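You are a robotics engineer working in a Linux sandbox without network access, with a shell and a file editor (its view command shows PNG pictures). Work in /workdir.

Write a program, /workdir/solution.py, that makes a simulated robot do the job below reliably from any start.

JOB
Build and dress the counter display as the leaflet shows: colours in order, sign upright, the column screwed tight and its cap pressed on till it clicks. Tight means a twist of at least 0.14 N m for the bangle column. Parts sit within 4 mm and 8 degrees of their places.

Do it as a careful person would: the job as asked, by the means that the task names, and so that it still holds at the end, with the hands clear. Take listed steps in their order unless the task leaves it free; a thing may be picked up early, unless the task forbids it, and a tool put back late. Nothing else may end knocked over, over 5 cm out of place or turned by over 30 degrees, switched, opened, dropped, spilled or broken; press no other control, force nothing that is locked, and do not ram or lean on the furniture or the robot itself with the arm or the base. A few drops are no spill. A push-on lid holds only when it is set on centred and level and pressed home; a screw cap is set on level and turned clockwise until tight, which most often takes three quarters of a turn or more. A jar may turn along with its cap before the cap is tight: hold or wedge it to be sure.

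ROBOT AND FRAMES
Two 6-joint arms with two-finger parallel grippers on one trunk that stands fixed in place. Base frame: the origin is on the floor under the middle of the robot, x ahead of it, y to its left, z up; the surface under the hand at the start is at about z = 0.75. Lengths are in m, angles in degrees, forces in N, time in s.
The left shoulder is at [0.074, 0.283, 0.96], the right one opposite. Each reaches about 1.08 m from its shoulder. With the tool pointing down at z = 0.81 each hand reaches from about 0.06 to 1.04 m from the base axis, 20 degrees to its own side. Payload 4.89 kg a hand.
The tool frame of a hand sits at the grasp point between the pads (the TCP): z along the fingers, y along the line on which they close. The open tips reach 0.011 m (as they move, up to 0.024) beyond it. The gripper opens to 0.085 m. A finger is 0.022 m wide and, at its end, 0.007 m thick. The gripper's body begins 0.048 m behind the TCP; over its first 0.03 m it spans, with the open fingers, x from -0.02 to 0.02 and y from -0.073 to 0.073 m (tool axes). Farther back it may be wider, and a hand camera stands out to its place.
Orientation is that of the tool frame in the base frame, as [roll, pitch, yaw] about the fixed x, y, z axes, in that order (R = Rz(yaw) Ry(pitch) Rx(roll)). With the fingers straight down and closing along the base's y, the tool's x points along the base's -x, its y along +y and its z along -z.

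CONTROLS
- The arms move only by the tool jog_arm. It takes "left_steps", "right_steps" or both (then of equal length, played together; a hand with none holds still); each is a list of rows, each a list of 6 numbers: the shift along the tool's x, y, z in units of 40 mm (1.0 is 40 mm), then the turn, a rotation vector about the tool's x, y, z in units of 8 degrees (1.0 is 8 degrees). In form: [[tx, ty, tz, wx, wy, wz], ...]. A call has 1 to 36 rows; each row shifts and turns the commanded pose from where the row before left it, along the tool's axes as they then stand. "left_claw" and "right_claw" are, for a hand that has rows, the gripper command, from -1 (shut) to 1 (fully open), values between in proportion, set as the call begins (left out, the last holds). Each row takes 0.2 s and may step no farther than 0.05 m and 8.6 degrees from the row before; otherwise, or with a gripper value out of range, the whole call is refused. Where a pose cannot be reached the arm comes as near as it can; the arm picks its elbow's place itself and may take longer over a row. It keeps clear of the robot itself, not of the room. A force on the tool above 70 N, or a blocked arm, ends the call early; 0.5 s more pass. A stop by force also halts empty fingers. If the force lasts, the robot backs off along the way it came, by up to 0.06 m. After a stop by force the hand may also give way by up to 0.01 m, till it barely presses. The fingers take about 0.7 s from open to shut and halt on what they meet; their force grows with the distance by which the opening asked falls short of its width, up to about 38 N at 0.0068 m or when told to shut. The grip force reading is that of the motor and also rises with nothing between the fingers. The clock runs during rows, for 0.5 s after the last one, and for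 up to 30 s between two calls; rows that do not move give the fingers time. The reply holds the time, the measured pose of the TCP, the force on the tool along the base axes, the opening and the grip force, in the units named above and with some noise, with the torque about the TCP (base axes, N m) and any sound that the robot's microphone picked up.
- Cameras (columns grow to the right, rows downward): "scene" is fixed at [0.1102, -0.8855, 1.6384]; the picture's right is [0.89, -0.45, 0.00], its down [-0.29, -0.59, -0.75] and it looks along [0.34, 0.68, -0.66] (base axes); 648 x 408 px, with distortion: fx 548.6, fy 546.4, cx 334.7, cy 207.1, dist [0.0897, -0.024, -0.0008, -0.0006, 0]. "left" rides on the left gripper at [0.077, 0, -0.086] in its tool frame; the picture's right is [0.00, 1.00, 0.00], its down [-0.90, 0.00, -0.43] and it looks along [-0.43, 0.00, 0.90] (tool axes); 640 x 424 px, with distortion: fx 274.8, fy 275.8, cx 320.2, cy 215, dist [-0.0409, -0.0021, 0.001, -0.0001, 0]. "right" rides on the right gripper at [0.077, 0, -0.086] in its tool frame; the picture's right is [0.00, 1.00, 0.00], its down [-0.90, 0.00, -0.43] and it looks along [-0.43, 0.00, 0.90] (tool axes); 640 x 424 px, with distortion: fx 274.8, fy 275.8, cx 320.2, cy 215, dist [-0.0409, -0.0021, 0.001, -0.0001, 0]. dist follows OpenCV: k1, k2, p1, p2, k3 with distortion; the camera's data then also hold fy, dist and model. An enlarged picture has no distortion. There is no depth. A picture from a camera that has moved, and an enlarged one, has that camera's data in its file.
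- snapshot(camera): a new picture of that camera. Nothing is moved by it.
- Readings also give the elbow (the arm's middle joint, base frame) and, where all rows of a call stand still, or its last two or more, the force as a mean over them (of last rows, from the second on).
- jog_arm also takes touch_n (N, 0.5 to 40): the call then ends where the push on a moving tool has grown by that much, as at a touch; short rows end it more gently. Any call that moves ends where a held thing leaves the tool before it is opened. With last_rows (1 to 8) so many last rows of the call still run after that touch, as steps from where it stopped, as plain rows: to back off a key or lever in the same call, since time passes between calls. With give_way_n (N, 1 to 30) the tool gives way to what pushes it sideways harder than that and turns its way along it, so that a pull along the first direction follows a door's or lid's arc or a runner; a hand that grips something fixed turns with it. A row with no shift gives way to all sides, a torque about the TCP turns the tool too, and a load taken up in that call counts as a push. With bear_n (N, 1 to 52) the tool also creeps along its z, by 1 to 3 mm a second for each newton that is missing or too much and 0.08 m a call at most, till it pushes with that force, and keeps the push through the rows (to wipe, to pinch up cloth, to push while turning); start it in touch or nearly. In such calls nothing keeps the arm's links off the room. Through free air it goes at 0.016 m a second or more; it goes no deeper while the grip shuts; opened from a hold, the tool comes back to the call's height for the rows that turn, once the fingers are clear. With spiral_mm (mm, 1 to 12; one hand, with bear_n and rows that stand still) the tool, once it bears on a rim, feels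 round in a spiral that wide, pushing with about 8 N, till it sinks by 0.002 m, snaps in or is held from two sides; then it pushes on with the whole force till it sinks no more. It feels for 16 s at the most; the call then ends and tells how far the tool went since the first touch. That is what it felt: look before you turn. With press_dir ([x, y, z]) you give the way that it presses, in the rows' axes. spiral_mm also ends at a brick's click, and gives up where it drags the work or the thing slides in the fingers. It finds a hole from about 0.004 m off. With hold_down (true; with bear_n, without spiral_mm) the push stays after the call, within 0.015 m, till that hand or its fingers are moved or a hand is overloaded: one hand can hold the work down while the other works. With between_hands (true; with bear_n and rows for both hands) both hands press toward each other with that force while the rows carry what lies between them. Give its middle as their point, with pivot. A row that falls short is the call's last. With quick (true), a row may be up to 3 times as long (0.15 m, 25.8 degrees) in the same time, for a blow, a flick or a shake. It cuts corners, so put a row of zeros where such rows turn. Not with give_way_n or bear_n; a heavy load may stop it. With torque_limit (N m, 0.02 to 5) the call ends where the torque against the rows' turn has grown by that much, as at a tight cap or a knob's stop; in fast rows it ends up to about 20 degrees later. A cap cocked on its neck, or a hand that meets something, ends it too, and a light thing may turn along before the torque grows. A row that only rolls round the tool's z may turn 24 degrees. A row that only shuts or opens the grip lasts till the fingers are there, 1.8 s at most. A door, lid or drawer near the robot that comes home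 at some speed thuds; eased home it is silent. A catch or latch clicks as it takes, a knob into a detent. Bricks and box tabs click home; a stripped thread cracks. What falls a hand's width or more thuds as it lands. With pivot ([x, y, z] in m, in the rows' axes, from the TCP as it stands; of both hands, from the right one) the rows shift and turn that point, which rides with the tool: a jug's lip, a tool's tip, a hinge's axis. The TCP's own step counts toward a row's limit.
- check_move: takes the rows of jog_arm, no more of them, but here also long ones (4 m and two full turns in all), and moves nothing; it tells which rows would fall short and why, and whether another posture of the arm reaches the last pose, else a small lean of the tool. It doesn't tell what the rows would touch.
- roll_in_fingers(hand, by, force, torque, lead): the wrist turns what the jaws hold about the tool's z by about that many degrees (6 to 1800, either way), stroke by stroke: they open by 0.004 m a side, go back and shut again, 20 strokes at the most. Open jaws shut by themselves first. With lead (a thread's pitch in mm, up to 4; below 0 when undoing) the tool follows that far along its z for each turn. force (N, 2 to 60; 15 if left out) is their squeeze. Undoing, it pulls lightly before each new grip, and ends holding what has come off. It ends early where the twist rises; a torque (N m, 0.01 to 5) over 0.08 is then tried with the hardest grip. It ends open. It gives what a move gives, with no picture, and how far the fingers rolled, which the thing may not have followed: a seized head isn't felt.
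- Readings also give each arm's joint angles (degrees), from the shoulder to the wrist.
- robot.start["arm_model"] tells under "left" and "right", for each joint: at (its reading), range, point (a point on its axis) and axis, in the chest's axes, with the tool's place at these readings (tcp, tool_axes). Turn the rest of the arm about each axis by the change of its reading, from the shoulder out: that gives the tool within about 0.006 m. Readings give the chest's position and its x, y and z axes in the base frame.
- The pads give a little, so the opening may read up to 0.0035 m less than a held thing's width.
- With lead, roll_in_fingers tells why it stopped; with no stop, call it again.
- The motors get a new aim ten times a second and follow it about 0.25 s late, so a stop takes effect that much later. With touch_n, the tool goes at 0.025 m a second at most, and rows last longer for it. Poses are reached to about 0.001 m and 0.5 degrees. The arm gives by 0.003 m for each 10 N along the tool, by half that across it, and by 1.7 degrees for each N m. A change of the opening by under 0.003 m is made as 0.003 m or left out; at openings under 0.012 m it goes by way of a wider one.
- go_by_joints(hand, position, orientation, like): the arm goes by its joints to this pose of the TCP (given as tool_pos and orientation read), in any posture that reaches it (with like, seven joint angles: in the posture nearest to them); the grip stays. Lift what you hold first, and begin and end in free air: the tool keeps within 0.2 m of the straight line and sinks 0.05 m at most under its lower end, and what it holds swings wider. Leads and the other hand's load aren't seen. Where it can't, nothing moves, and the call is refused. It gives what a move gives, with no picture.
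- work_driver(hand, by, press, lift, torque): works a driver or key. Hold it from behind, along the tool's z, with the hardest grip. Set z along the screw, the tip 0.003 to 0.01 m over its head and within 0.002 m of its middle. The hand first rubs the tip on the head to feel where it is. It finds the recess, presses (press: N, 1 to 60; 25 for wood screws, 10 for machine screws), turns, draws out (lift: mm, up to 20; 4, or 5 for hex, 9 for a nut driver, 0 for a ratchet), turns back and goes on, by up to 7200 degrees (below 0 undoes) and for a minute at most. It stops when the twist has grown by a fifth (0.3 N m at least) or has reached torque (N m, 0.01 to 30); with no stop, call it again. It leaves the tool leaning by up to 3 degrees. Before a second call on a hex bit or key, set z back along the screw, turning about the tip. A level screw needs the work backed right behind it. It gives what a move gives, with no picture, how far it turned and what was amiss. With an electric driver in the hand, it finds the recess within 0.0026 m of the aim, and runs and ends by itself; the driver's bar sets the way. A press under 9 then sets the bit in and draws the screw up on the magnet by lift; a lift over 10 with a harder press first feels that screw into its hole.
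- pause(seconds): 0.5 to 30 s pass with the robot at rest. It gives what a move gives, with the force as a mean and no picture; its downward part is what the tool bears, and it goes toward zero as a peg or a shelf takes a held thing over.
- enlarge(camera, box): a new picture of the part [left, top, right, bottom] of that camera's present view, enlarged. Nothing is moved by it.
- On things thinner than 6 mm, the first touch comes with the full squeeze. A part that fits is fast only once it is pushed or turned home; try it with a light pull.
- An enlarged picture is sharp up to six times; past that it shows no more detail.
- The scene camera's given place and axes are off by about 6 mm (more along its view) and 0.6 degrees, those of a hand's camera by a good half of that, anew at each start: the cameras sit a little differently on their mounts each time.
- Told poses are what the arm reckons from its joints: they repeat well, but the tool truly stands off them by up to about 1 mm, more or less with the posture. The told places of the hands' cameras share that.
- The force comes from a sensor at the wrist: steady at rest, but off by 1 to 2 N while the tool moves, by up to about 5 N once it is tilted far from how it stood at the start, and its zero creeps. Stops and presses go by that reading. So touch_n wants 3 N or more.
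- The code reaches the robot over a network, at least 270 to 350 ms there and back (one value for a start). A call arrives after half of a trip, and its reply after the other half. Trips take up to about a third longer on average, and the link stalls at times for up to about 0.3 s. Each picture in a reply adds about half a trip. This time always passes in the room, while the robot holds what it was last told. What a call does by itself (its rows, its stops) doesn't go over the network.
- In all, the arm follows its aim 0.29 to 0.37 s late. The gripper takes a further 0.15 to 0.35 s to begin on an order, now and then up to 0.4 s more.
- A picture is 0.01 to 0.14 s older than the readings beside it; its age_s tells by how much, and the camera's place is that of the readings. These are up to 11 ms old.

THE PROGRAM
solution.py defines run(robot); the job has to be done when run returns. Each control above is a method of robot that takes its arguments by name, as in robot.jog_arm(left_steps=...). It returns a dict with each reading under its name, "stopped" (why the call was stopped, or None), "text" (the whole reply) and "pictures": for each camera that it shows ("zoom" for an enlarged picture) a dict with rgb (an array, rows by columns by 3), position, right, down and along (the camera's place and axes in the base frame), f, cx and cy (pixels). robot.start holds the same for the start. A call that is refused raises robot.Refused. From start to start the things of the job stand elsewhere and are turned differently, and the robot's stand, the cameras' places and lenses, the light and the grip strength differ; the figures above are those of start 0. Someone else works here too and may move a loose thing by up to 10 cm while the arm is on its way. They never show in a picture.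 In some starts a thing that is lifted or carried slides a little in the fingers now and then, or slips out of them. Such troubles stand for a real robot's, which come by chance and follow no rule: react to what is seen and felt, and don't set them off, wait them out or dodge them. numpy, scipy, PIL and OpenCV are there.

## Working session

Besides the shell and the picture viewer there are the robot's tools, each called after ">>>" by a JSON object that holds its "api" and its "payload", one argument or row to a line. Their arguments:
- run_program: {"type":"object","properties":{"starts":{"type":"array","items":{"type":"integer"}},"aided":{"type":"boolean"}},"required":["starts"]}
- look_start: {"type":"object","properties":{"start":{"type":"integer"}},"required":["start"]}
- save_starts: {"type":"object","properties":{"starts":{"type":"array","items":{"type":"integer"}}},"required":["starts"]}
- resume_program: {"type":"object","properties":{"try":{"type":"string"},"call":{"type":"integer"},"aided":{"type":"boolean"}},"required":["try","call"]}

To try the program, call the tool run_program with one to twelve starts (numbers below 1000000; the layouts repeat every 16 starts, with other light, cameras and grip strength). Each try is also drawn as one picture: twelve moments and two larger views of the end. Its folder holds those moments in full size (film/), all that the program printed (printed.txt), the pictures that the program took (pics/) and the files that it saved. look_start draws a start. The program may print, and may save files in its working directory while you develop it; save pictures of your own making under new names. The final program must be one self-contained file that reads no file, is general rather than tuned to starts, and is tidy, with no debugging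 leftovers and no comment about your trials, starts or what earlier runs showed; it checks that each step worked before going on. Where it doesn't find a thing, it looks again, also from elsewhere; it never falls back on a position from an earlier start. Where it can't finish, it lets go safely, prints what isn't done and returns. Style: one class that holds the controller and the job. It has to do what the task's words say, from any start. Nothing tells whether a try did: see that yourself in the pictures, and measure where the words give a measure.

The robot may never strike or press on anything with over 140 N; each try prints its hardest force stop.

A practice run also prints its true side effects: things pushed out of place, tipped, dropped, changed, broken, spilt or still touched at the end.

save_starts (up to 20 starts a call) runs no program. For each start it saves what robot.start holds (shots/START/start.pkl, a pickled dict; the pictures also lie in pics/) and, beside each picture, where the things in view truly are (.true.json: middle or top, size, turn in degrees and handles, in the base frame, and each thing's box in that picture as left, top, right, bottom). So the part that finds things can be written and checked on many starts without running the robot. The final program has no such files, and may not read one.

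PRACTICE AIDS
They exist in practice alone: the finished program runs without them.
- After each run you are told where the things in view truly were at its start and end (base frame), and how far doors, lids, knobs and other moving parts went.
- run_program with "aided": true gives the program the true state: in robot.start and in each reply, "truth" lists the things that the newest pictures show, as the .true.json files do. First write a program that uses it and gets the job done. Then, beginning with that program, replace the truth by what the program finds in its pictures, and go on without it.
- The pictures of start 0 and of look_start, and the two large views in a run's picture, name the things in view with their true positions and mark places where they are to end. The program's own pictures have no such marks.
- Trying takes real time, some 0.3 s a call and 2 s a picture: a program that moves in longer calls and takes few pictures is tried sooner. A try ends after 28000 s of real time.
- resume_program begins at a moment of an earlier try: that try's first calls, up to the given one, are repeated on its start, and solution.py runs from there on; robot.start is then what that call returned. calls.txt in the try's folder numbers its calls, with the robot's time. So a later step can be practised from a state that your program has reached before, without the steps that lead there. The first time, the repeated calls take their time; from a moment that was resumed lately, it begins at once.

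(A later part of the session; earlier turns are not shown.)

```bash
cd /workdir && cat src/20_move.py src/30_see.py
```

```text
    # ------------------------------------------------------------------ the arms

    def pose(self, hand):
        """Where the TCP is and the tool's axes."""
        axes = Rotation.from_euler("xyz", self.readings[hand + "_orientation"], degrees=True).as_matrix()
        return posed(np.array(self.readings[hand + "_tool_pos"]) + self.offset[hand], axes)

    def opening(self, hand):
        return self.readings[hand + "_opening"]

    def kinematics(self, hand, joints):
        """The tool's pose at these joint angles, and the direction of each joint's axis with a point on it."""
        arm, frame = self.arms[hand], self.chest
        axes, points = np.empty((2, len(joints), 3))
        for k, (axis, point, change) in enumerate(zip(arm["axis"], arm["point"], np.radians(joints - arm["at"]))):
            axes[k], points[k] = frame.axes @ axis, outward(frame, point)
            turned = frame.axes @ turn(axis * change)
            frame = posed(points[k] - turned @ point, turned)
        return compose(frame, posed(arm["tcp"], arm["tool_axes"].T)), axes, points

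    def joints_for(self, hand, goal, joints):
        """The joint angles near the given ones that reach a pose, with points on the arm; None if there are none."""
        for _ in range(25):
            tool, axes, points = self.kinematics(hand, joints)
            miss = np.r_[goal.at - tool.at, cv2.Rodrigues(goal.axes @ tool.axes.T)[0].ravel()]
            if np.linalg.norm(miss) < 0.001:
                return joints, np.vstack([points[4:], np.linspace(points[3], points[4], 5)[:-1]])
            jacobian = np.hstack([np.cross(axes, tool.at - points), axes]).T
            step = np.degrees(jacobian.T @ np.linalg.solve(jacobian @ jacobian.T + 1e-4 * np.eye(6), miss))
            joints = joints + step * min(1, 25 / np.abs(step).max())
        return None, None

    def posture_is_easy(self, hand, joints, wrist):
        """Whether the joints keep off their stops, the elbow is bent, and the wrist is clear of the trunk and the other arm."""
        low, high = self.arms[hand]["range"].T
        shoulder = self.arms[other_hand(hand)]["point"][1]
        return (np.all(np.abs(joints - (low + high) / 2) <= np.maximum((high - low) / 2 - 5, 0.1))
                and joints[3] > 14 and 20 < joints[5] < 160 and wrist[1, 1] * SIDE[hand] > -0.15
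                and np.hypot(*wrist.T[:2]).min() > 0.15 and np.linalg.norm(inward(self.chest, wrist) - shoulder, axis=1).min() > 0.28)

    def reaches(self, hand, poses, joints=None):
        """Whether the arm can follow these poses with room to spare, from the given joint angles or from anywhere."""
        free, links = joints is None, []
        joints = self.arms[hand]["at"] if free else joints
        for pose in poses:
            joints, points = self.joints_for(hand, pose, joints)
            if joints is not None and free and not links:
                joints = np.r_[joints[:-1], (joints[-1] + 180) % 360 - 180]
            if joints is None or not self.posture_is_easy(hand, joints, points[:3]):
                return False
            links.append(points)
        return min(self.room(np.vstack(links), reach=0.08)) > 0.068

    def room(self, points, skip=None, reach=0.03):
        """How far points keep from the ground, and from everything else; beyond the reach it is not worked out."""
        floor, room = points[:, 2].min() - TABLE_TOP, reach
        if self.board is None:
            return floor, room
        room = min(room, (WALLS - inward(self.board, points)[:, :2].max(0)).min())
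        low = points[points[:, 2] < BASE_TOP + 0.012 + reach]
        for thing in (self.board, self.base):
            floor = thing.shape.distance(inward(thing, low)).min(initial=floor)
        middle, half = (points.max(0) + points.min(0)) / 2, np.ptp(points, axis=0) / 2
        for thing in self.parts + [self.leaflet] * (self.leaflet is not None):
            extent = np.abs(thing.axes) @ thing.shape.size / 2 + reach
            if thing is not skip and np.all(np.abs(thing.at - middle) < half + extent):
                near = points[np.all(np.abs(points - thing.at) < extent, 1)]
                room = thing.shape.distance(inward(thing, near)).min(initial=room)
        return floor, room

    def hand_points(self, poses, opening, load=None):
        """Points on the gripper, and on what it holds, in all these poses."""
        skin = hand_skin(round(min(opening, 0.085) / MM))
        if load is not None:
            skin = np.vstack([skin, outward(load, load.part.shape.skin)])
        return np.vstack([outward(pose, skin) for pose in poses])

    def drive(self, hand, poses, opening=None, **options):
        """Takes a hand through poses, one to a row, and returns the last reply."""
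        rows, last = [], self.aim[hand]
        for pose in poses:
            rows.append(np.r_[inward(last, pose.at) / 0.04, np.degrees(turn_vector(last.axes.T @ pose.axes)) / 8].tolist())
            last = pose
        grip = {} if opening is None else {hand + "_claw": float(np.clip(opening / 0.0425 - 1, -1, 1))}
        for first in range(0, len(rows), 36):
            reply = self.robot.jog_arm(**{hand + "_steps": rows[first:first + 36]}, **grip, **options)
            self.readings.update(reply)
            self.clicked |= "heard: snap" in reply["text"]
            if reply["stopped"]:
                break
        distance, degrees = apart(last, self.pose(hand))
        self.aim[hand] = self.pose(hand) if reply["stopped"] or distance > 0.002 or degrees > 1 else last
        return reply

    def bear(self, hand, poses, force, **options):
        """Goes through poses while pushing down with a force, then takes the push off again."""
        reply = self.drive(hand, poses, bear_n=force, press_dir=(-UP @ self.aim[hand].axes).tolist(), **options)
        if not reply["stopped"]:
            self.aim[hand] = shifted(self.pose(hand), -UP * force * ARM_GIVE)
            self.move(hand, self.pose(hand), 0.004)
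        return reply

    def move(self, hand, goal, step=0.02, **options):
        """Moves in a straight line and comes to rest."""
        return self.drive(hand, glide(self.aim[hand], goal, step) + [goal] * 2, **options)

    def set_fingers(self, hand, opening):
        self.drive(hand, [self.aim[hand]] * 3, opening)

    def route(self, hand, goal, opening):
        """A way to a pose that keeps clear of everything, as low as is safe, or None."""
        start, joints = self.aim[hand], np.array(self.readings[hand + "_joint angles"], float)
        load, skip = self.held, self.held and self.held.part

        def raised(pose, level):
            return shifted(pose, UP * max(0, level - self.hand_points([pose], opening, load)[:, 2].min()))

        least = min(0.016, *self.room(self.hand_points([start, goal], opening, load), skip)) - 0.002
        levels = [0] * bool(np.linalg.norm(goal.at - start.at) < 0.06) + [0.865, 0.9, 0.93, 0.98, 1.05]
        hub = posed([0.5, 0.15 * SIDE[hand], 1.0], facing(0))
        ways = [[start, raised(start, level), raised(goal, level), goal] for level in levels]
        ways += [[start, raised(start, level), hub, raised(goal, level), goal] for level in (0.865, 0.95)]
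        for corners, long_way in itertools.product(ways, (False, True)):
            legs = [(one, other, long_way and apart(one, other)[1] > 1) for one, other in itertools.pairwise(corners)]
            for choice in {tuple(long and k == chosen for k, (_, _, long) in enumerate(legs)) for chosen in (1, 2)}:
                poses, dense = [], []
                for (one, other, _), long in zip(legs, choice):
                    if long or apart(one, other) > (0.0005, 0.1):
                        poses += glide(one, other, 0.03 if load else 0.045, long_way=long) + [other]
                        dense += glide(one, other, 0.012, long_way=long)
                if not poses or (min(self.room(self.hand_points(dense, opening, load), skip)) >= least
                                 and self.reaches(hand, poses, joints)):
                    return poses + [goal]
        return None

    def travel(self, hand, goal, opening=None):
        """Takes a hand to a pose in free air, and tells whether it got there."""
        self.take_turn(hand)
        poses = self.route(hand, goal, max(opening or 0, self.opening(hand)))
        if poses is None:
            return False
        reply = self.drive(hand, poses, opening)
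        distance, degrees = apart(goal, self.pose(hand))
        if not reply["stopped"] and (0.002 < distance < 0.02 or 1 < degrees < 6):
            reply = self.move(hand, goal)
        distance, degrees = apart(goal, self.pose(hand))
        return not reply["stopped"] and distance < 0.004 and degrees < 2

    def take_turn(self, hand):
        """Parks the other arm before this one begins to work."""
        if self.active != hand:
            self.park(other_hand(hand))
            self.active = hand

    def park(self, hand):
        poses = self.route(hand, posed([0.35, 0.36 * SIDE[hand], 1.1], facing(0)), 0.085)
        if poses is None or self.drive(hand, poses, 0.085)["stopped"]:
            raise RuntimeError(f"the {hand} arm cannot get out of the way")

    # ------------------------------------------------------------------ pictures

    def look(self, hand, part=None):
        """A new picture; given a part, it is enlarged about it and knows what else may be in the way."""
        if part is None:
            return self.make_view(hand, self.robot.snapshot(camera=hand)["pictures"][hand])
        frame = self.frames[hand]
        x, y, depth = inward(self.camera(hand, self.pose(hand)), part.at)
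        half = frame.size / 2 * np.clip((0.04 + max(part.shape.size)) * frame.focus / depth / frame.size[1], 0.2, 1.0)
        middle = np.clip(np.array([x, y]) / depth * frame.focus + frame.middle, half, frame.size - half)
        box = np.r_[middle - half, middle + half].round().astype(int).tolist()
        view = self.make_view(hand, self.robot.enlarge(camera=hand, box=box)["pictures"]["zoom"])
        sight = np.linspace(part.at, view.at, 20)
        view.screens = [thing for thing in [self.base, self.board] + self.parts if thing is not part
                        and thing.shape.distance(inward(thing, sight)).min() < max(part.shape.size) / 2 + 0.01]
        return view

    def camera(self, hand, tool):
        """The pose of a hand's camera for a pose of the tool."""
        mount = self.mount[hand]
        return compose(tool, posed(CAMERA_AT + CAMERA_AXES @ mount[3:], CAMERA_AXES @ turn(mount[:3])))

    def make_view(self, hand, picture):
        """A hand camera's picture, rid of its distortion and ready for measuring."""
        rgb = np.asarray(picture["rgb"], np.float32)
        lens = np.array([[picture["f"], 0, picture["cx"]], [0, picture.get("fy", picture["f"]), picture["cy"]], [0, 0, 1]])
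        if "dist" in picture:
            warp = cv2.initUndistortRectifyMap(lens, np.array(picture["dist"], float), None, lens, rgb.shape[1::-1], cv2.CV_32F)
            rgb = np.clip(cv2.remap(rgb, *warp, cv2.INTER_CUBIC, borderMode=cv2.BORDER_REPLICATE), 0, 255)
        smooth = cv2.GaussianBlur(rgb, (0, 0), 0.7)
        grey = smooth.mean(2)
        tones = np.dstack([np.log(grey + 12), 1.3 * (smooth[..., 0] - smooth[..., 1]) / (grey + 30),
                           1.3 * (smooth[..., 1] - smooth[..., 2]) / (grey + 30)])
        view = Record(hand=hand, rgb=rgb, tones=tones, maps={}, screens=[], lens=lens, opening=self.readings[hand + "_opening"],
                      told=shifted(self.pose(hand), -self.offset[hand]))
        self.place_view(view)
        return view

    def place_view(self, view):
        """Applies the calibration to a view and works out where its own gripper is in the way."""
        vars(view).update(vars(self.camera(view.hand, shifted(view.told, self.offset[view.hand]))))
        mount = self.camera(view.hand, posed(np.zeros(3), np.eye(3)))
        rows, columns = view.rgb.shape[:2]
        pixels = np.dstack(np.meshgrid(np.arange(1.5, columns + 2, 4), np.arange(1.5, rows + 2, 4)))
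        rays = self.rays(view, pixels.reshape(-1, 2)) @ mount.axes.T
        depth = np.full(len(rays), np.inf, np.float32)
        for middle, axes, half in list(zip(*hand_boxes(view.opening)))[:-3]:
            start, pace = (mount.at - middle) @ axes, 1 / (rays @ axes + 1e-12)
            enter = (-start * pace - (half + 0.0005) * np.abs(pace)).max(1)
            leave = (-start * pace + (half + 0.0005) * np.abs(pace)).min(1)
            depth = np.where((enter < leave) & (enter > 0), np.minimum(depth, enter), depth)
        view.gripper_depth = ndimage.minimum_filter(depth.reshape(pixels.shape[:2]), 3)

    @staticmethod
    def rays(view, pixels):
        """The directions of pixels in the camera's axes, with a depth of one."""
        return np.c_[pixels, np.ones(len(pixels))] @ np.linalg.inv(view.lens).T

    @staticmethod
    def project(view, points):
        """The pixels of points, and their depths."""
        seen = (points - view.at) @ (view.axes @ view.lens.T)
        depth = np.maximum(seen[..., 2], 1e-3)
        return seen[..., :2] / depth[..., None], depth

    @staticmethod
    def shown(view, pixels, depth):
        """Which of the projected points lie in the picture and clear of the gripper."""
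        rows, columns = view.rgb.shape[:2]
        u, v = np.clip(pixels[..., 0], 0, columns - 1), np.clip(pixels[..., 1], 0, rows - 1)
        inside = (u > 3) & (u < columns - 4) & (v > 3) & (v < rows - 4)
        return inside & (depth < view.gripper_depth[v.astype(int) // 4, u.astype(int) // 4])

    @staticmethod
    def unscreened(view, points):
        """Which points no other thing hides."""
        clear = np.ones(len(points), bool)
        for thing in view.screens:
            march = points[:, None] + unit(view.at - points)[:, None] * np.arange(0.002, 0.1, 0.003)[:, None]
            clear &= thing.shape.distance(inward(thing, march)).min(1) > -0.0005
        return clear

    @staticmethod
    def sample(image, pixels):
        pixels = np.asarray(pixels, np.float32)
        return cv2.remap(image, pixels[..., 0], pixels[..., 1], cv2.INTER_LINEAR)

    def on_level(self, view, pixels, height):
        """The points at a given height that pixels look at."""
        rays = self.rays(view, pixels) @ view.axes.T
        return view.at + rays * (height - view.at[2]) / np.minimum(rays[:, 2:], -1e-3)

    # ------------------------------------------------------------------ the base and the calibration

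    @staticmethod
    def dark_spots(view):
        """The middles of the small dark spots on bright ground in a picture."""
        grey = cv2.GaussianBlur(view.rgb.mean(2), (0, 0), 0.6)
        ground = cv2.morphologyEx(grey, cv2.MORPH_CLOSE, np.ones((27, 27)))
        dark = 1 - grey / (ground + 1)
        labels, _ = ndimage.label((dark > 0.33) & (ground > 0.6 * np.percentile(grey, 98)))
        spots = []
        for label, (down, across) in enumerate(ndimage.find_objects(labels), 1):
            if min(down.start, across.start) < 5 or max(down.stop - down.start, across.stop - across.start) > 26:
                continue
            window = slice(down.start - 4, down.stop + 4), slice(across.start - 4, across.stop + 4)
            core = labels[window] == label
            near = ndimage.binary_dilation(core, iterations=2)
            rim = ndimage.binary_dilation(near, iterations=2) & ~near
            level = np.median(grey[window][rim])
            if core.sum() < 8 or grey[window][rim].min() < 0.7 * level:
                continue
            shade = 1 - grey[window] / level
            weight = np.clip((shade / np.percentile(shade[core], 80) - 0.25) / 0.5, 0, 1) * near
            spots.append(np.array(ndimage.center_of_mass(weight))[::-1] + [window[1].start, window[0].start])
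        return np.array(spots).reshape(-1, 2)

    def match_base(self, view):
        """The base's pose from the pattern of its holes in one picture, or None."""
        spots = self.dark_spots(view)
        if not 6 <= len(spots) <= 150:
            return None
        points = self.on_level(view, spots, BASE_TOP)
        best, least = None, np.inf
        for (i, j), (a, b) in itertools.product(itertools.permutations(range(len(points)), 2), ((0, 3), (1, 4))):
            seen, known = points[j] - points[i], HOLES[b] - HOLES[a]
            scale = np.linalg.norm(seen) / np.linalg.norm(known)
            if abs(scale - 1) < 0.07:
                axes = turn(swing(known, seen) * UP)
                origin = points[i] - scale * axes @ HOLES[a]
                gaps = np.linalg.norm((origin + scale * HOLES @ axes.T)[:, None] - points, axis=2).min(1)
                miss = np.minimum(gaps, 0.005).sum()
                if (gaps < 0.004).sum() >= 6 and miss < least:
                    best, least = Record(at=origin, axes=axes, shape=SHAPES["base"]), miss
        return best

    def hole_pixels(self, view, base, within):
        """Which of the base's holes a picture shows, and where."""
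        spots = self.dark_spots(view)
        pixels, depth = self.project(view, base.at + HOLES @ base.axes.T)
        if not len(spots):
            return np.zeros(len(HOLES), bool), pixels
        gaps = np.linalg.norm(pixels[:, None] - spots, axis=2) * (depth / view.lens[0, 0])[:, None]
        return (gaps.min(1) < within) & self.shown(view, pixels, depth), spots[gaps.argmin(1)]

    def solve_mounts(self, views):
        """Finds how each camera sits on its hand, the base's pose and the offset between the arms."""
        sights = [(view, *self.hole_pixels(view, self.base, 0.018)) for view in views]
        sights = [sight for sight in sights if sight[1].sum() >= 3]
        first = np.r_[np.zeros(15), self.base.at[:2], BASE_TOP, turn_vector(self.base.axes)[2]]
        spread = np.r_[[0.01] * 3, [0.005] * 3, [0.01] * 3, [0.005] * 3, [0.001] * 3, 1, 1, 0.002, 1]

        def misses(x):
            self.mount, self.offset = {"left": x[:6], "right": x[6:12]}, {"left": x[12:15] / 2, "right": -x[12:15] / 2}
            self.base.at, self.base.axes, out = x[15:18], turn(x[18] * UP), []
            for view, found, pixels in sights:
                vars(view).update(vars(self.camera(view.hand, shifted(view.told, self.offset[view.hand]))))
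                out.append((self.project(view, outward(self.base, HOLES))[0] - pixels)[found].ravel() / 0.3)
            return np.concatenate([*out, (x - first) / spread])

        left = misses(least_squares(misses, first, loss="soft_l1", x_scale=1e-3).x)
        for view in views:
            self.place_view(view)
        counts = [sum(sight[0].hand == hand for sight in sights) for hand in SIDE]
        return min(counts) >= 4 and np.median(np.abs(left)) < 1.5

    # ------------------------------------------------------------------ fitting outlines

    def outline(self, view, shape, at, axes, most=400, creases=True):
        """The visible outline of a shape, with a block's creases: the points, their pixels, outward normals and depths."""
        eye = (view.at - at) @ axes
        front = shape.faces @ np.r_[eye, -1]
        rim = np.flatnonzero(front.max(0) > 0 if creases and shape.creased else front[0] * front[1] < 0)
        points, along, one, two = shape.edges[:, rim[::len(rim) // most + 1]]
        sight, out = unit(eye - points), one + two
        normal = unit(np.cross(along, sight))
        normal *= np.sign(np.einsum("ij,ij->i", normal, out))[:, None]
        reach = min(np.linalg.norm(shape.size), 0.09)
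        march = (points + 0.0003 * normal)[:, None] + sight[:, None] * reach * np.linspace(0.1, 1, 18)[:, None] ** 2
        clear = shape.distance(march).min(1) > 0
        points, along, normal = at + points[clear] @ axes.T, along[clear] @ axes.T, normal[clear] @ axes.T
        (pixels, ahead, beside), (depth, _, _) = self.project(
            view, np.stack([points, points + MM * along, points + MM * normal]))
        flat = unit((ahead - pixels)[:, ::-1] * [1, -1])
        scale = np.einsum("ij,ij->i", flat, beside - pixels) / MM
        keep = self.shown(view, pixels, depth) & self.unscreened(view, points) & (points[:, 2] > self.ground(points) - 0.003)
        return Record(points=points[keep], normal=normal[keep], pixels=pixels[keep], depth=depth[keep],
                      flat=(flat * np.sign(scale)[:, None])[keep], scale=np.abs(scale)[keep])

    def edge_offsets(self, view, line, reach):
        """How far the nearest clear edge lies outside each point of an outline, and how clear it is."""
        span = int(np.ceil(reach * line.scale.mean())) + 2
        steps = np.arange(-span - 1, span + 2)
        across = line.pixels[:, None] + steps[:, None] * line.flat[:, None]
        beside = line.flat[:, None, ::-1] * [1.3, -1.3]
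        corner = np.array(view.rgb.shape[1::-1]) - 1
        before, tones, after = (self.sample(view.tones, np.clip(across + k * beside, 0, corner)) for k in (-1, 0, 1))
        tones = (before + tones + after) / 3
        slope = np.linalg.norm(tones[:, 2:] - tones[:, :-2], axis=2)
        askew = np.linalg.norm(after - before, axis=2)[:, 2:-2]
        left, middle, right = slope[:, :-2], slope[:, 1:-1], slope[:, 2:]
        offsets = (steps[2:-2] + 0.5 * (right - left) / np.maximum(2 * middle - left - right, 1e-6)) / line.scale[:, None]
        clear = middle**2 / (middle**2 + 3 * askew**2 + 0.03**2) * ((middle >= left) & (middle > right))
        best = (clear * middle**0.15 * np.exp(-0.7 * (offsets / reach) ** 2)).argmax(1)
        rows = np.arange(len(best))
        return np.clip(offsets[rows, best], -0.05, 0.05), clear[rows, best]

    def refine(self, shape, at, axes, views, reach=0.004, trust=(0.01, 0.01, 0.01, 0.5, 0.5, 0.5), frame=np.eye(3)):
        """Pulls a shape's outline onto the edges; trust is how far the first pose may be off, along a frame's axes."""
        first_at, first_axes, frames = at, axes, np.kron(np.eye(2), frame)
        stiffness = frames / np.square(trust) @ frames.T
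        for shrink in (1, 0.8, 0.6, 0.45, 0.3, 0.2, 0.1, 0.1):
            rows, offsets, weights, widths = [], [], [], []
            for view in views:
                line = self.outline(view, shape, at, axes)
                if len(line.points) > 5:
                    width = max(reach * shrink, 0.9 / line.scale.mean(), 0.0005)
                    offset, clear = self.edge_offsets(view, line, width)
                    rows.append(np.c_[line.normal, np.cross(line.points - at, line.normal)])
                    offsets.append(offset)
                    weights.append(clear / (0.0005 + 0.6 / line.scale) ** 2)
                    widths.append(np.full(len(offset), width))
            if not rows:
                break
            rows, offsets, weights, widths = (np.concatenate(item) for item in (rows, offsets, weights, widths))
            pull = stiffness @ np.r_[first_at - at, turn_vector(first_axes @ axes.T)]
            step = np.zeros(6)
            for _ in range(4):
                weighted = rows.T * weights / (1 + (2 * (offsets - rows @ step) / widths) ** 2) ** 2
                step = np.linalg.solve(weighted @ rows + stiffness, weighted @ offsets + pull)
            at, axes = at + step[:3], turn(step[3:]) @ axes
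        return Record(at=at, axes=axes, shape=shape)

    def agreement(self, shape, at, axes, views, printed=None):
        """The share of a shape's outline that lies on edges.

        It counts for less if the edges all run one way. On a printed thing, those with its colour beyond them don't count.
        """
        total, count = 0.0, 0
        for view in views:
            line = self.outline(view, shape, at, axes)
            if len(line.points) > 5:
                width = max(0.9 / line.scale.mean(), 0.0005)
                offset, clear = self.edge_offsets(view, line, width)
                match = clear * np.exp(-0.5 * (offset / width) ** 2)
                if printed:
                    match *= 1 - self.sample(self.colour_map(view, printed), [line.pixels + 3 * line.flat])[0]
                ways = (line.flat @ np.array([about_z(way)[:2, 0] for way in range(0, 180, 15)]).T) ** 4
                worst = np.min((match @ ways + 3 * match.mean()) / (ways.sum(0) + 3))
                total += len(match) * match.mean() ** 0.6 * worst**0.4
                count += len(match)
        return total / (count + 8)

    def measure_white(self, views):
        """How bright each camera shows the base's top."""
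        for hand in SIDE:
            levels = []
            for view in (view for view in views if view.hand == hand):
                pixels, depth = self.project(view, outward(self.base, HOLES + [0.02, 0, 0]))
                levels += list(self.sample(view.rgb, [pixels])[0, self.shown(view, pixels, depth)].max(1))
            self.white[hand] = np.median(levels)
```

```bash
cd /workdir && cat src/40_find.py src/50_survey.py src/60_plan.py
```

```text
    # ------------------------------------------------------------------ finding the parts

    def map_ground(self):
        """Draws the heights of the table, the board and the base into a map with a cell per millimetre."""
        self.map_corner = self.board.at[:2] - 0.8
        self.heights = np.full((1600, 1600), TABLE_TOP, np.float32)

        def cells(thing, points):
            return np.round(((thing.at + points @ thing.axes.T)[..., :2] - self.map_corner) / MM).astype(np.int32)

        for thing, holes in ((self.board, RACK_HOLES), (self.base, HOLES)):
            for across, along, (_, top) in thing.shape.bounds:
                corners = np.c_[across[[0, 1, 1, 0]], along[[0, 0, 1, 1]], np.zeros(4)]
                cv2.fillConvexPoly(self.heights, cells(thing, corners), BASE_TOP + top)
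            for hole in holes:
                cv2.circle(self.heights, cells(thing, hole).tolist(), 7, BASE_TOP + hole[2] - 0.012, -1)

    def ground(self, points):
        """The height of the fixed things under points."""
        cells = np.float32((points[..., :2] - self.map_corner) / MM).reshape(-1, points.shape[-2] if points.ndim > 1 else 1, 2)
        heights = cv2.remap(self.heights, cells, None, cv2.INTER_NEAREST, borderMode=cv2.BORDER_REPLICATE)
        return heights.reshape(points.shape[:-1])

    def resting_height(self, shape, places, axes):
        """How high the middle of a shape lies when it rests on the ground at these places."""
        skin = shape.skin @ axes.T
        skin = skin[skin[:, 2] < skin[:, 2].min() + 0.025]
        return (self.ground(places[..., None, :2] + skin[:, :2]) - skin[:, 2]).max(-1)

    def colour_map(self, view, colour):
        """How much each pixel looks like a colour, from 0 to 1."""
        if colour not in view.maps:
            red, green, blue = cv2.split(cv2.GaussianBlur(view.rgb, (0, 0), 0.7))
            brightest = np.maximum(np.maximum(red, green), blue)
            chroma = (red - (green + blue) / 2 + 0.866j * (green - blue)) / (brightest + 10)
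            level = brightest / self.white[view.hand]
            if colour == "white":
                like = np.clip((0.3 - np.abs(chroma)) / 0.1, 0, 1) * np.clip((level - 0.33) / 0.15, 0, 1)
            elif colour == "black":
                like = np.clip((0.27 - level) / 0.1, 0, 1) * np.clip((0.3 - np.abs(chroma)) / 0.1, 0, 1)
            else:
                off = np.degrees(np.angle(chroma * np.exp(-1j * np.radians(HUES[colour]))))
                pale = 0.3 if colour in LIKE_WOOD else 0.14
                like = np.clip((np.abs(chroma) - pale) / 0.2, 0, 1) * np.exp(-(off / 15) ** 4)
            view.maps[colour] = like.astype(np.float32)
        return view.maps[colour]

    def edge_map(self, view, blur):
        """The direction of the sharp edges near each pixel, as a vector of the doubled angle."""
        if "edges" not in view.maps:
            across, down = (cv2.Sobel(view.tones, cv2.CV_32F, k, 1 - k) / 4 for k in (1, 0))
            doubled = (across**2 - down**2).sum(2) + 2j * (across * down).sum(2)
            slope, normal = np.sqrt(np.abs(doubled)), np.exp(0.5j * np.angle(doubled))
            pixels = np.dstack(np.meshgrid(np.arange(slope.shape[1]), np.arange(slope.shape[0])))
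            near, far = ([self.sample(slope, pixels + side * k * np.dstack([normal.real, normal.imag])) for side in (1, -1)]
                         for k in (1, 3))
            sharp = np.maximum(slope - (far[0] + far[1]) / 2, 0) * (slope >= np.maximum(*near))
            free = np.isinf(view.gripper_depth).repeat(4, 0).repeat(4, 1)[:slope.shape[0], :slope.shape[1]]
            view.maps["edges"] = normal**2 * free * sharp**2 / (sharp**2 + 0.04**2)
        if blur not in view.maps:
            edges = view.maps["edges"]
            spread = cv2.GaussianBlur(np.dstack([edges.real, edges.imag]).astype(np.float32), (0, 0), blur) * blur * 2.5
            view.maps[blur] = spread / np.maximum(np.linalg.norm(spread, axis=2, keepdims=True), 1)
        return view.maps[blur]

    def best_views(self, views, at, count):
        """The views that show a point largest."""
        sights = [(view, *self.project(view, at)) for view in views]
        sights = [(view.lens[0, 0] / depth, view) for view, pixel, depth in sights if self.shown(view, pixel, depth)]
        return [view for _, view in sorted(sights, key=lambda sight: -sight[0])[:count]]

    def search(self, kind, colour, middle, views, rests, step):
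        """Scores of a resting part on a grid about a place: the best score, pose and attitude in each cell."""
        shape, cells = SHAPES[kind], np.arange(-10, 11) * step
        places = np.stack(np.meshgrid(middle[0] + cells, middle[1] + cells, [TABLE_TOP + 0.02]), -1).reshape(-1, 3)
        tint = [self.sample(self.colour_map(view, colour), self.project(view, places[None])[0]).max() for view in views]
        if sum(tint) <= 0.3 * len(views):
            return []
        found = []
        for axes in rests:
            places[:, 2] = self.resting_height(shape, places, axes)
            centre = np.r_[middle[:2], places[:, 2].max()]
            edges, tint, total = np.zeros(len(places)), 0, 4
            for view in views:
                line = self.outline(view, shape, centre, axes, most=60, creases=False)
                if len(line.points) > 5:
                    matrix = (view.axes @ view.lens.T).astype(np.float32)
                    seen = np.float32(line.points - view.at) @ matrix + (np.float32(places - centre) @ matrix)[:, None]
                    pixels, scale = seen[..., :2] / seen[..., 2:], line.scale.mean()
                    near = self.sample(self.edge_map(view, max(1.5, round(0.6 * step * scale))), pixels)
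                    u, v = np.float32(line.flat.T)
                    along = np.maximum(near[..., 0] * (u * u - v * v) + near[..., 1] * (2 * u * v), 0)
                    edges += along.sum(1) - np.hypot(along @ u, along @ v) * (kind != "leaflet")
                    tint += self.sample(self.colour_map(view, colour), pixels - np.float32(line.flat * scale * 0.002)).sum(1)
                    total += len(line.points)
            scores = edges / total * np.minimum(0.1 + 1.5 * tint / total, 1)
            grid = scores.reshape(len(cells), -1)
            peaks = np.flatnonzero((grid == ndimage.maximum_filter(grid, 9)) & (grid > 0.5 * grid.max()))
            found += [Record(score=scores[k], at=places[k].copy(), axes=axes) for k in peaks]
        return sorted(found, key=lambda pose: -pose.score)

    def sweep(self, kind, colour, views):
        """The places on the bench that look like a part, the best first."""
        found = []
        for window in itertools.product(*(np.arange(low + 0.04, high, 0.08) for low, high in BENCH), [-0.01]):
            middle = self.board.at + self.board.axes @ window
            if not self.behind_leaflet(middle, 0.04):
                found += self.search(kind, colour, middle, self.best_views(views, middle, 5), RESTS[kind][0], 0.004)
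        return sorted(found, key=lambda pose: -pose.score)

    def behind_leaflet(self, point, margin):
        local = (point - self.leaflet.at) @ self.leaflet.axes
        return local[0] > margin and abs(local[1]) < self.leaflet.shape.size[1] / 2 - margin

    def rate(self, part, views):
        """How well a part in its pose explains the pictures, by its edges and its colour."""
        tint = [0.0]
        for view in views:
            points = outward(part, part.shape.core)
            pixels, depth = self.project(view, points)
            seen = self.shown(view, pixels, depth) & self.unscreened(view, points)
            tint += list(self.sample(self.colour_map(view, part.colour), [pixels])[0, seen])
        printed = part.colour if part.kind == "sign" else None
        return self.agreement(part.shape, part.at, part.axes, views, printed) * min(1.0, np.mean(tint) / 0.6) ** 0.7

    def fit(self, kind, colour, pose, views, **limits):
        """A part fitted to the pictures from a first pose, with its score."""
        part = self.refine(SHAPES[kind], pose.at, pose.axes, views, **limits)
        part.kind, part.colour, part.placed = kind, colour, False
        part.score = self.rate(part, views)
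        return part

    def fit_near(self, kind, colour, place, views):
        """The fitted poses of a part near a place."""
        views = self.best_views(views, place, 8)
        return [self.fit(kind, colour, pose, views) for pose in self.search(kind, colour, place, views[:5], RESTS[kind][1], 0.002)[:3]]

    @staticmethod
    def gap(one, other):
        """How far two things are apart; below zero they overlap."""
        points = one.at + np.vstack([one.shape.core, one.shape.skin]) @ one.axes.T
        return other.shape.distance((points - other.at) @ other.axes).min()

    def identify(self, kinds, colour, views):
        """Looks for parts of one family and colour beside those that are known."""
        seeds, known = [], self.parts
        for pose in sorted((pose for kind in set(kinds) for pose in self.sweep(kind, colour, views)), key=lambda pose: -pose.score):
            if len(seeds) < 1 + 2 * len(kinds) and not self.behind_leaflet(pose.at, -0.01) and all(
                    np.linalg.norm((pose.at - other.at)[:2]) > 0.02 for other in seeds + known):
                seeds.append(pose)
        fits = [fit for seed in seeds for kind in set(kinds) for fit in self.fit_near(kind, colour, seed.at, views)]
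        found, missing = [], list(kinds)
        for fit in sorted(fits, key=lambda fit: -fit.score):
            if fit.kind in missing and fit.score > 0.25 and all(self.gap(fit, other) > -0.0015 for other in found + known):
                self.settle(fit)
                found.append(fit)
                missing.remove(fit.kind)
        return found

    def find_leaflet(self, views):
        """Fits the leaflet's easel, which the hands have to keep clear of."""
        windows = itertools.product((0.27, 0.35), np.arange(-0.2, 0.21, 0.1), [0])
        poses = [pose for window in windows for pose in
                 self.search("leaflet", "white", self.board.at + self.board.axes @ window, views, RESTS["leaflet"], 0.004)[:2]]
        fits = [self.refine(SHAPES["leaflet"], pose.at, pose.axes, views, trust=(0.01, 0.01, 1e-4, 1e-3, 1e-3, 0.05))
                for pose in sorted(poses, key=lambda pose: -pose.score)[:12]]
        return max(fits, key=lambda fit: self.agreement(fit.shape, fit.at, fit.axes, views), default=None)

    # ------------------------------------------------------------------ looking about

    def viewpoint(self, hand, target, distance, yaw, slant):
        """The tool's pose for a view of a point, so many degrees off the vertical; None if the arm can't get there."""
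        axes = facing(yaw, 25.5 - slant)
        pose = posed(target - axes @ (distance * CAMERA_AXES[:, 2] + CAMERA_AT), axes)
        return pose if min(self.room(self.hand_points([pose], 0.085))) > 0.018 and self.reaches(hand, [pose]) else None

    def in_sight(self, part, eye):
        """Whether nothing stands between an eye and a part, save what the part sits on."""
        sight = np.linspace(part.at, eye, 40)[3:]
        return all(thing.shape.distance(inward(thing, sight)).min() > 0.008 for thing in self.parts + [self.leaflet]
                   if thing is not part and thing.shape.distance(inward(thing, part.at)) > 0.003)

    def look_from(self, hand, target, choices, part=None):
        """A view of a point from the first of the choices (distance, yaw, slant) that can be had, or None."""
        for choice in choices:
            pose = self.viewpoint(hand, target, *choice)
            if pose and (part is None or self.in_sight(part, self.camera(hand, pose).at)) and self.travel(hand, pose, 0.085):
                return self.look(hand, part)
        return None

    def find_base(self):
        """Looks for the base from high above, further and further afield."""
        for hand, x, y in (("right", 0.52, -0.03), ("left", 0.45, 0.1), ("right", 0.66, -0.1), ("left", 0.66, 0.2),
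                           ("right", 0.36, -0.2), ("left", 0.36, 0.25)):
            view = self.look_from(hand, np.array([x, y, BASE_TOP]), [(0.44, 0, 20), (0.44, 0, 5)])
            self.base = view and self.match_base(view)
            if self.base:
                self.base.at[2] = BASE_TOP
                return
        raise RuntimeError("the display's base is not to be seen")

    def calibrate(self):
        """Views the base from all sides with both hands, to learn how their cameras sit; returns the views."""
        self.find_base()
        self.board = Record(at=self.base.at, axes=self.base.axes, shape=SHAPES["board"])
        views = []
        for extra in (0, 20):
            for hand, side in SIDE.items():
                for distance, yaw, slant in ((0.3, 0, 45), (0.25, -75, 15), (0.27, -140, 25), (0.25, 75, 30), (0.21, 0, 15)):
                    choices = [(distance, side * yaw * share + extra, slant) for share in (1, 0.7, 0.4)]
                    views.append(self.look_from(hand, outward(self.base, np.array([0, 0.03, 0])), choices))
            views = [view for view in views if view]
            told = {hand: shifted(self.aim[hand], -self.offset[hand]) for hand in SIDE}
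            solved = self.solve_mounts(views)
            self.aim = {hand: shifted(told[hand], self.offset[hand]) for hand in SIDE}
            if solved:
                self.board.at, self.board.axes = self.base.at, self.base.axes
                self.map_ground()
                self.measure_white(views)
                self.leaflet = self.find_leaflet(views)
                return views
        raise RuntimeError("the cameras could not be calibrated on the base")

    def survey(self, hands, skew=0):
        """Views of the bench, each hand taking its own half, from several sides."""
        views = []
        for hand in hands:
            for x, y, yaw, slant in ((-0.14, 0.1, 0, 12), (-0.14, 0.33, 0, 12), (0.11, 0.33, 0, 30), (0.13, 0.11, 0, 30),
                                     (0.1, 0.3, 70, 35), (-0.12, 0.32, 90, 35), (-0.16, 0.12, -90, 30),
                                     (0.11, 0.14, -90, 30), (0.08, 0.1, -160, 20), (0.05, 0.32, -150, 25)):
                target = outward(self.board, np.array([x, y * SIDE[hand], -0.01]))
                choices = [(distance, (yaw + skew + change) * SIDE[hand], tilt) for distance in (0.28, 0.33)
                           for tilt in (slant, slant / 3, slant + 15) for change in (0, 30, -30)]
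                views.append(self.look_from(hand, target, choices))
        return [view for view in views if view]

    def hand_for(self, point):
        """The hand that looks at a point: the one at work, unless the point lies well on the other side."""
        if self.active and point[1] * SIDE[self.active] > -0.13:
            return self.active
        return "left" if point[1] > 0 else "right"

    def views_round(self, point):
        """Views of the surroundings of a point from three sides."""
        hand, target = self.hand_for(point), np.r_[point[:2], BASE_TOP]
        views = [self.look_from(hand, target, [(distance, yaw + change, slant) for distance in (0.27, 0.33)
                                               for slant in (28, 12) for change in (0, 25, -25, 50, -50)])
                 for yaw in (100, 0, -100)]
        return [view for view in views if view]

    def close_views(self, part):
        """Two enlarged views of a part from different sides."""
        hand = self.hand_for(part.at)
        views = [self.look_from(hand, part.at, [(distance, side * yaw, slant) for distance in (0.19, 0.26)
                                                for slant in (38, 25, 12) for yaw in (40, 65, 20, 90, 125)], part)
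                 for side in (1, -1)]
        return [view for view in views if view]

    # ------------------------------------------------------------------ choosing a grip

    def clearance(self, part, poses, opening):
        """The room that the hand has in these poses; over the ground, which is well known, it needs less."""
        floor, room = self.room(self.hand_points(poses, opening), part, reach=0.012)
        return min(4 * (floor - 0.0005), room)

    def stances(self, part, grip, places, lift, budgets):
        """For each hand the best pose of the tool, within its budget, that holds a part by a grip in one of these places."""
        width, tools, best, budgets = HANDLING[part.kind].width, [], {}, dict(budgets)
        for place, likeness in itertools.product(places, likenesses(part.kind)):
            tool = compose(posed(place.at, place.axes @ likeness), inverse(grip))
            tilt, drop = angle(tool.axes[:, 2], -UP), getattr(place, "drop", 0)
            if tilt < 56 and abs(tool.axes[2, 1]) < 0.3:
                shun = sum(distance < 0.02 and degrees < 25 for distance, degrees in (apart(tool, bad) for bad in self.shunned))
                tools.append((tilt / 60 + abs(tool.axes[2, 1]) + 0.2 * (1 + tool.axes[0, 0]) + drop / 0.015 + shun, tool, drop))
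        for ease, tool, drop in sorted(tools, key=lambda item: item[0]):
            for spare in (0.018, 0.009):
                ways = [([tool], width + spare), ([tool], width),
                        ([backed(tool, k * STAND_OFF) for k in (0.3, 0.65, 1)], width + spare),
                        ([shifted(tool, UP * lift * k) for k in (0.3, 0.65, 1)], width)]
                room, cost = 1.0, ease + 0.3 * (spare < 0.01)
                for poses, opening in ways:
                    if room >= 0.003 and cost + crowding(room) < max(budgets.values()) - 0.1:
                        room = min(room, self.clearance(part, poses, opening))
                    else:
                        room = 0
                cost += crowding(room)
                for hand in budgets:
                    if room >= 0.003 and cost < budgets[hand] and self.reaches(
                            hand, [tool, backed(tool, STAND_OFF), shifted(tool, UP * (lift + 0.04))]):
                        best[hand] = Record(tool=tool, opening=width + spare, drop=drop, cost=cost, room=room)
                        budgets[hand] = cost
        return best

    def plan(self, part, places, final):
        """The best hand and grip to take a part to one of some places, on the display or aside; None if there is none."""
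        best, least, how = None, 9.0, HANDLING[part.kind]
        sides = {hand: min(side * part.at[1], max(side * place.at[1] for place in places)) for hand, side in SIDE.items()}
        stretch = {hand: 4 * max(0, -side) + 0.05 * (hand != self.active) for hand, side in sides.items() if side > -0.25}
        for grip in (grip for grip in grips(part.kind) if grip.lean <= how.lean or not final):
            budgets = {hand: least - grip.cost - cost for hand, cost in stretch.items() if grip.cost + cost < least - 0.15}
            picks = budgets and self.stances(part, grip, [part], 0.03, budgets)
            puts = picks and self.stances(part, grip, places, final * how.entry + 0.012,
                                          {hand: budgets[hand] - picks[hand].cost for hand in picks})
            for hand, put in puts.items():
                cost = grip.cost + stretch[hand] + picks[hand].cost + put.cost
                if cost < least:
                    best, least = Record(hand=hand, grip=grip, pick=picks[hand], put=put, final=final, cost=cost), cost
        return best

    def plan_home(self, part, step):
        """A plan that takes a part straight to its place, or None."""
        goal = compose(self.base, step.place)
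        return self.plan(part, [Record(**vars(shifted(goal, UP * drop)), drop=drop) for drop in HANDLING[part.kind].drops], True)

    def free_spots(self, part):
        """Points on the mat where a part can be set down, far from everything else."""
        grid = np.array(list(itertools.product(np.arange(-0.16, 0.09, 0.02), np.arange(-0.32, 0.33, 0.02), [-0.02])))
        spots, radius = [], max(part.shape.size) / 2
        for ground in outward(self.board, grid):
            _, room = self.room(ground[None] + 0.03 * UP, part, reach=0.09)
            rim = ground + np.array([about_z(yaw)[0] for yaw in range(0, 360, 20)]) * (radius + 0.012)
            if np.ptp(self.ground(np.vstack([rim, (rim + ground) / 2]))) < 0.001 and room > radius + 0.015:
                spots.append((0.05 * np.linalg.norm(ground - part.at) - room, ground))
        chosen = []
        for _, ground in sorted(spots, key=lambda spot: spot[0]):
            if all(np.linalg.norm(ground - other) > 0.07 for other in chosen):
                chosen.append(ground)
        return chosen[:4]

    def places_aside(self, part, step):
        """Choices of poses on the mat for a part: first those from which it can be taken straight to its place."""
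        tilts = {"column": (0, 90), "bangle": (0, 40), "cap": (0, 40), "ring": (0, 40)}.get(part.kind, (90,))
        spots, rest = self.free_spots(part), []
        for tilt, yaw in ((tilt, yaw) for tilt in tilts for yaw in ((180, 135, 225) if tilt else (0,))):
            axes = about_z(yaw) @ turn([0.0, np.radians(tilt), 0.0])
            places = [posed(spot - UP * (part.shape.skin @ axes[2]).min(), axes @ about_z(spin))
                      for spot in spots for spin in ((0, 90) if part.kind == "holder" else (0,))]
            if tilt == 90:
                rest += places
                places = [place for place in places if self.leads_home(part, place, step)]
            yield from [places] * bool(places)
        yield from [rest] * bool(rest)

    def leads_home(self, part, place, step):
        """Whether a part that lay in some other place could be taken from there to its own."""
        now = posed(part.at, part.axes)
        vars(part).update(vars(place))
        plan = self.plan_home(part, step)
        vars(part).update(vars(now))
        return plan is not None

    def plan_aside(self, part, step):
        """A plan that sets a part down on the mat, where it can be gripped better, or None."""
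        return next(filter(None, (self.plan(part, places, False) for places in self.places_aside(part, step))), None)

    def plan_relief(self, hand, step):
        """A plan that sets what a hand holds down on the mat, or None."""
        held = self.held
        for places in self.places_aside(held.part, step):
            for put in self.stances(held.part, held, places, 0.012, {hand: 9.0}).values():
                return Record(hand=hand, grip=posed(held.at, held.axes), put=put, final=False)
        return None
```

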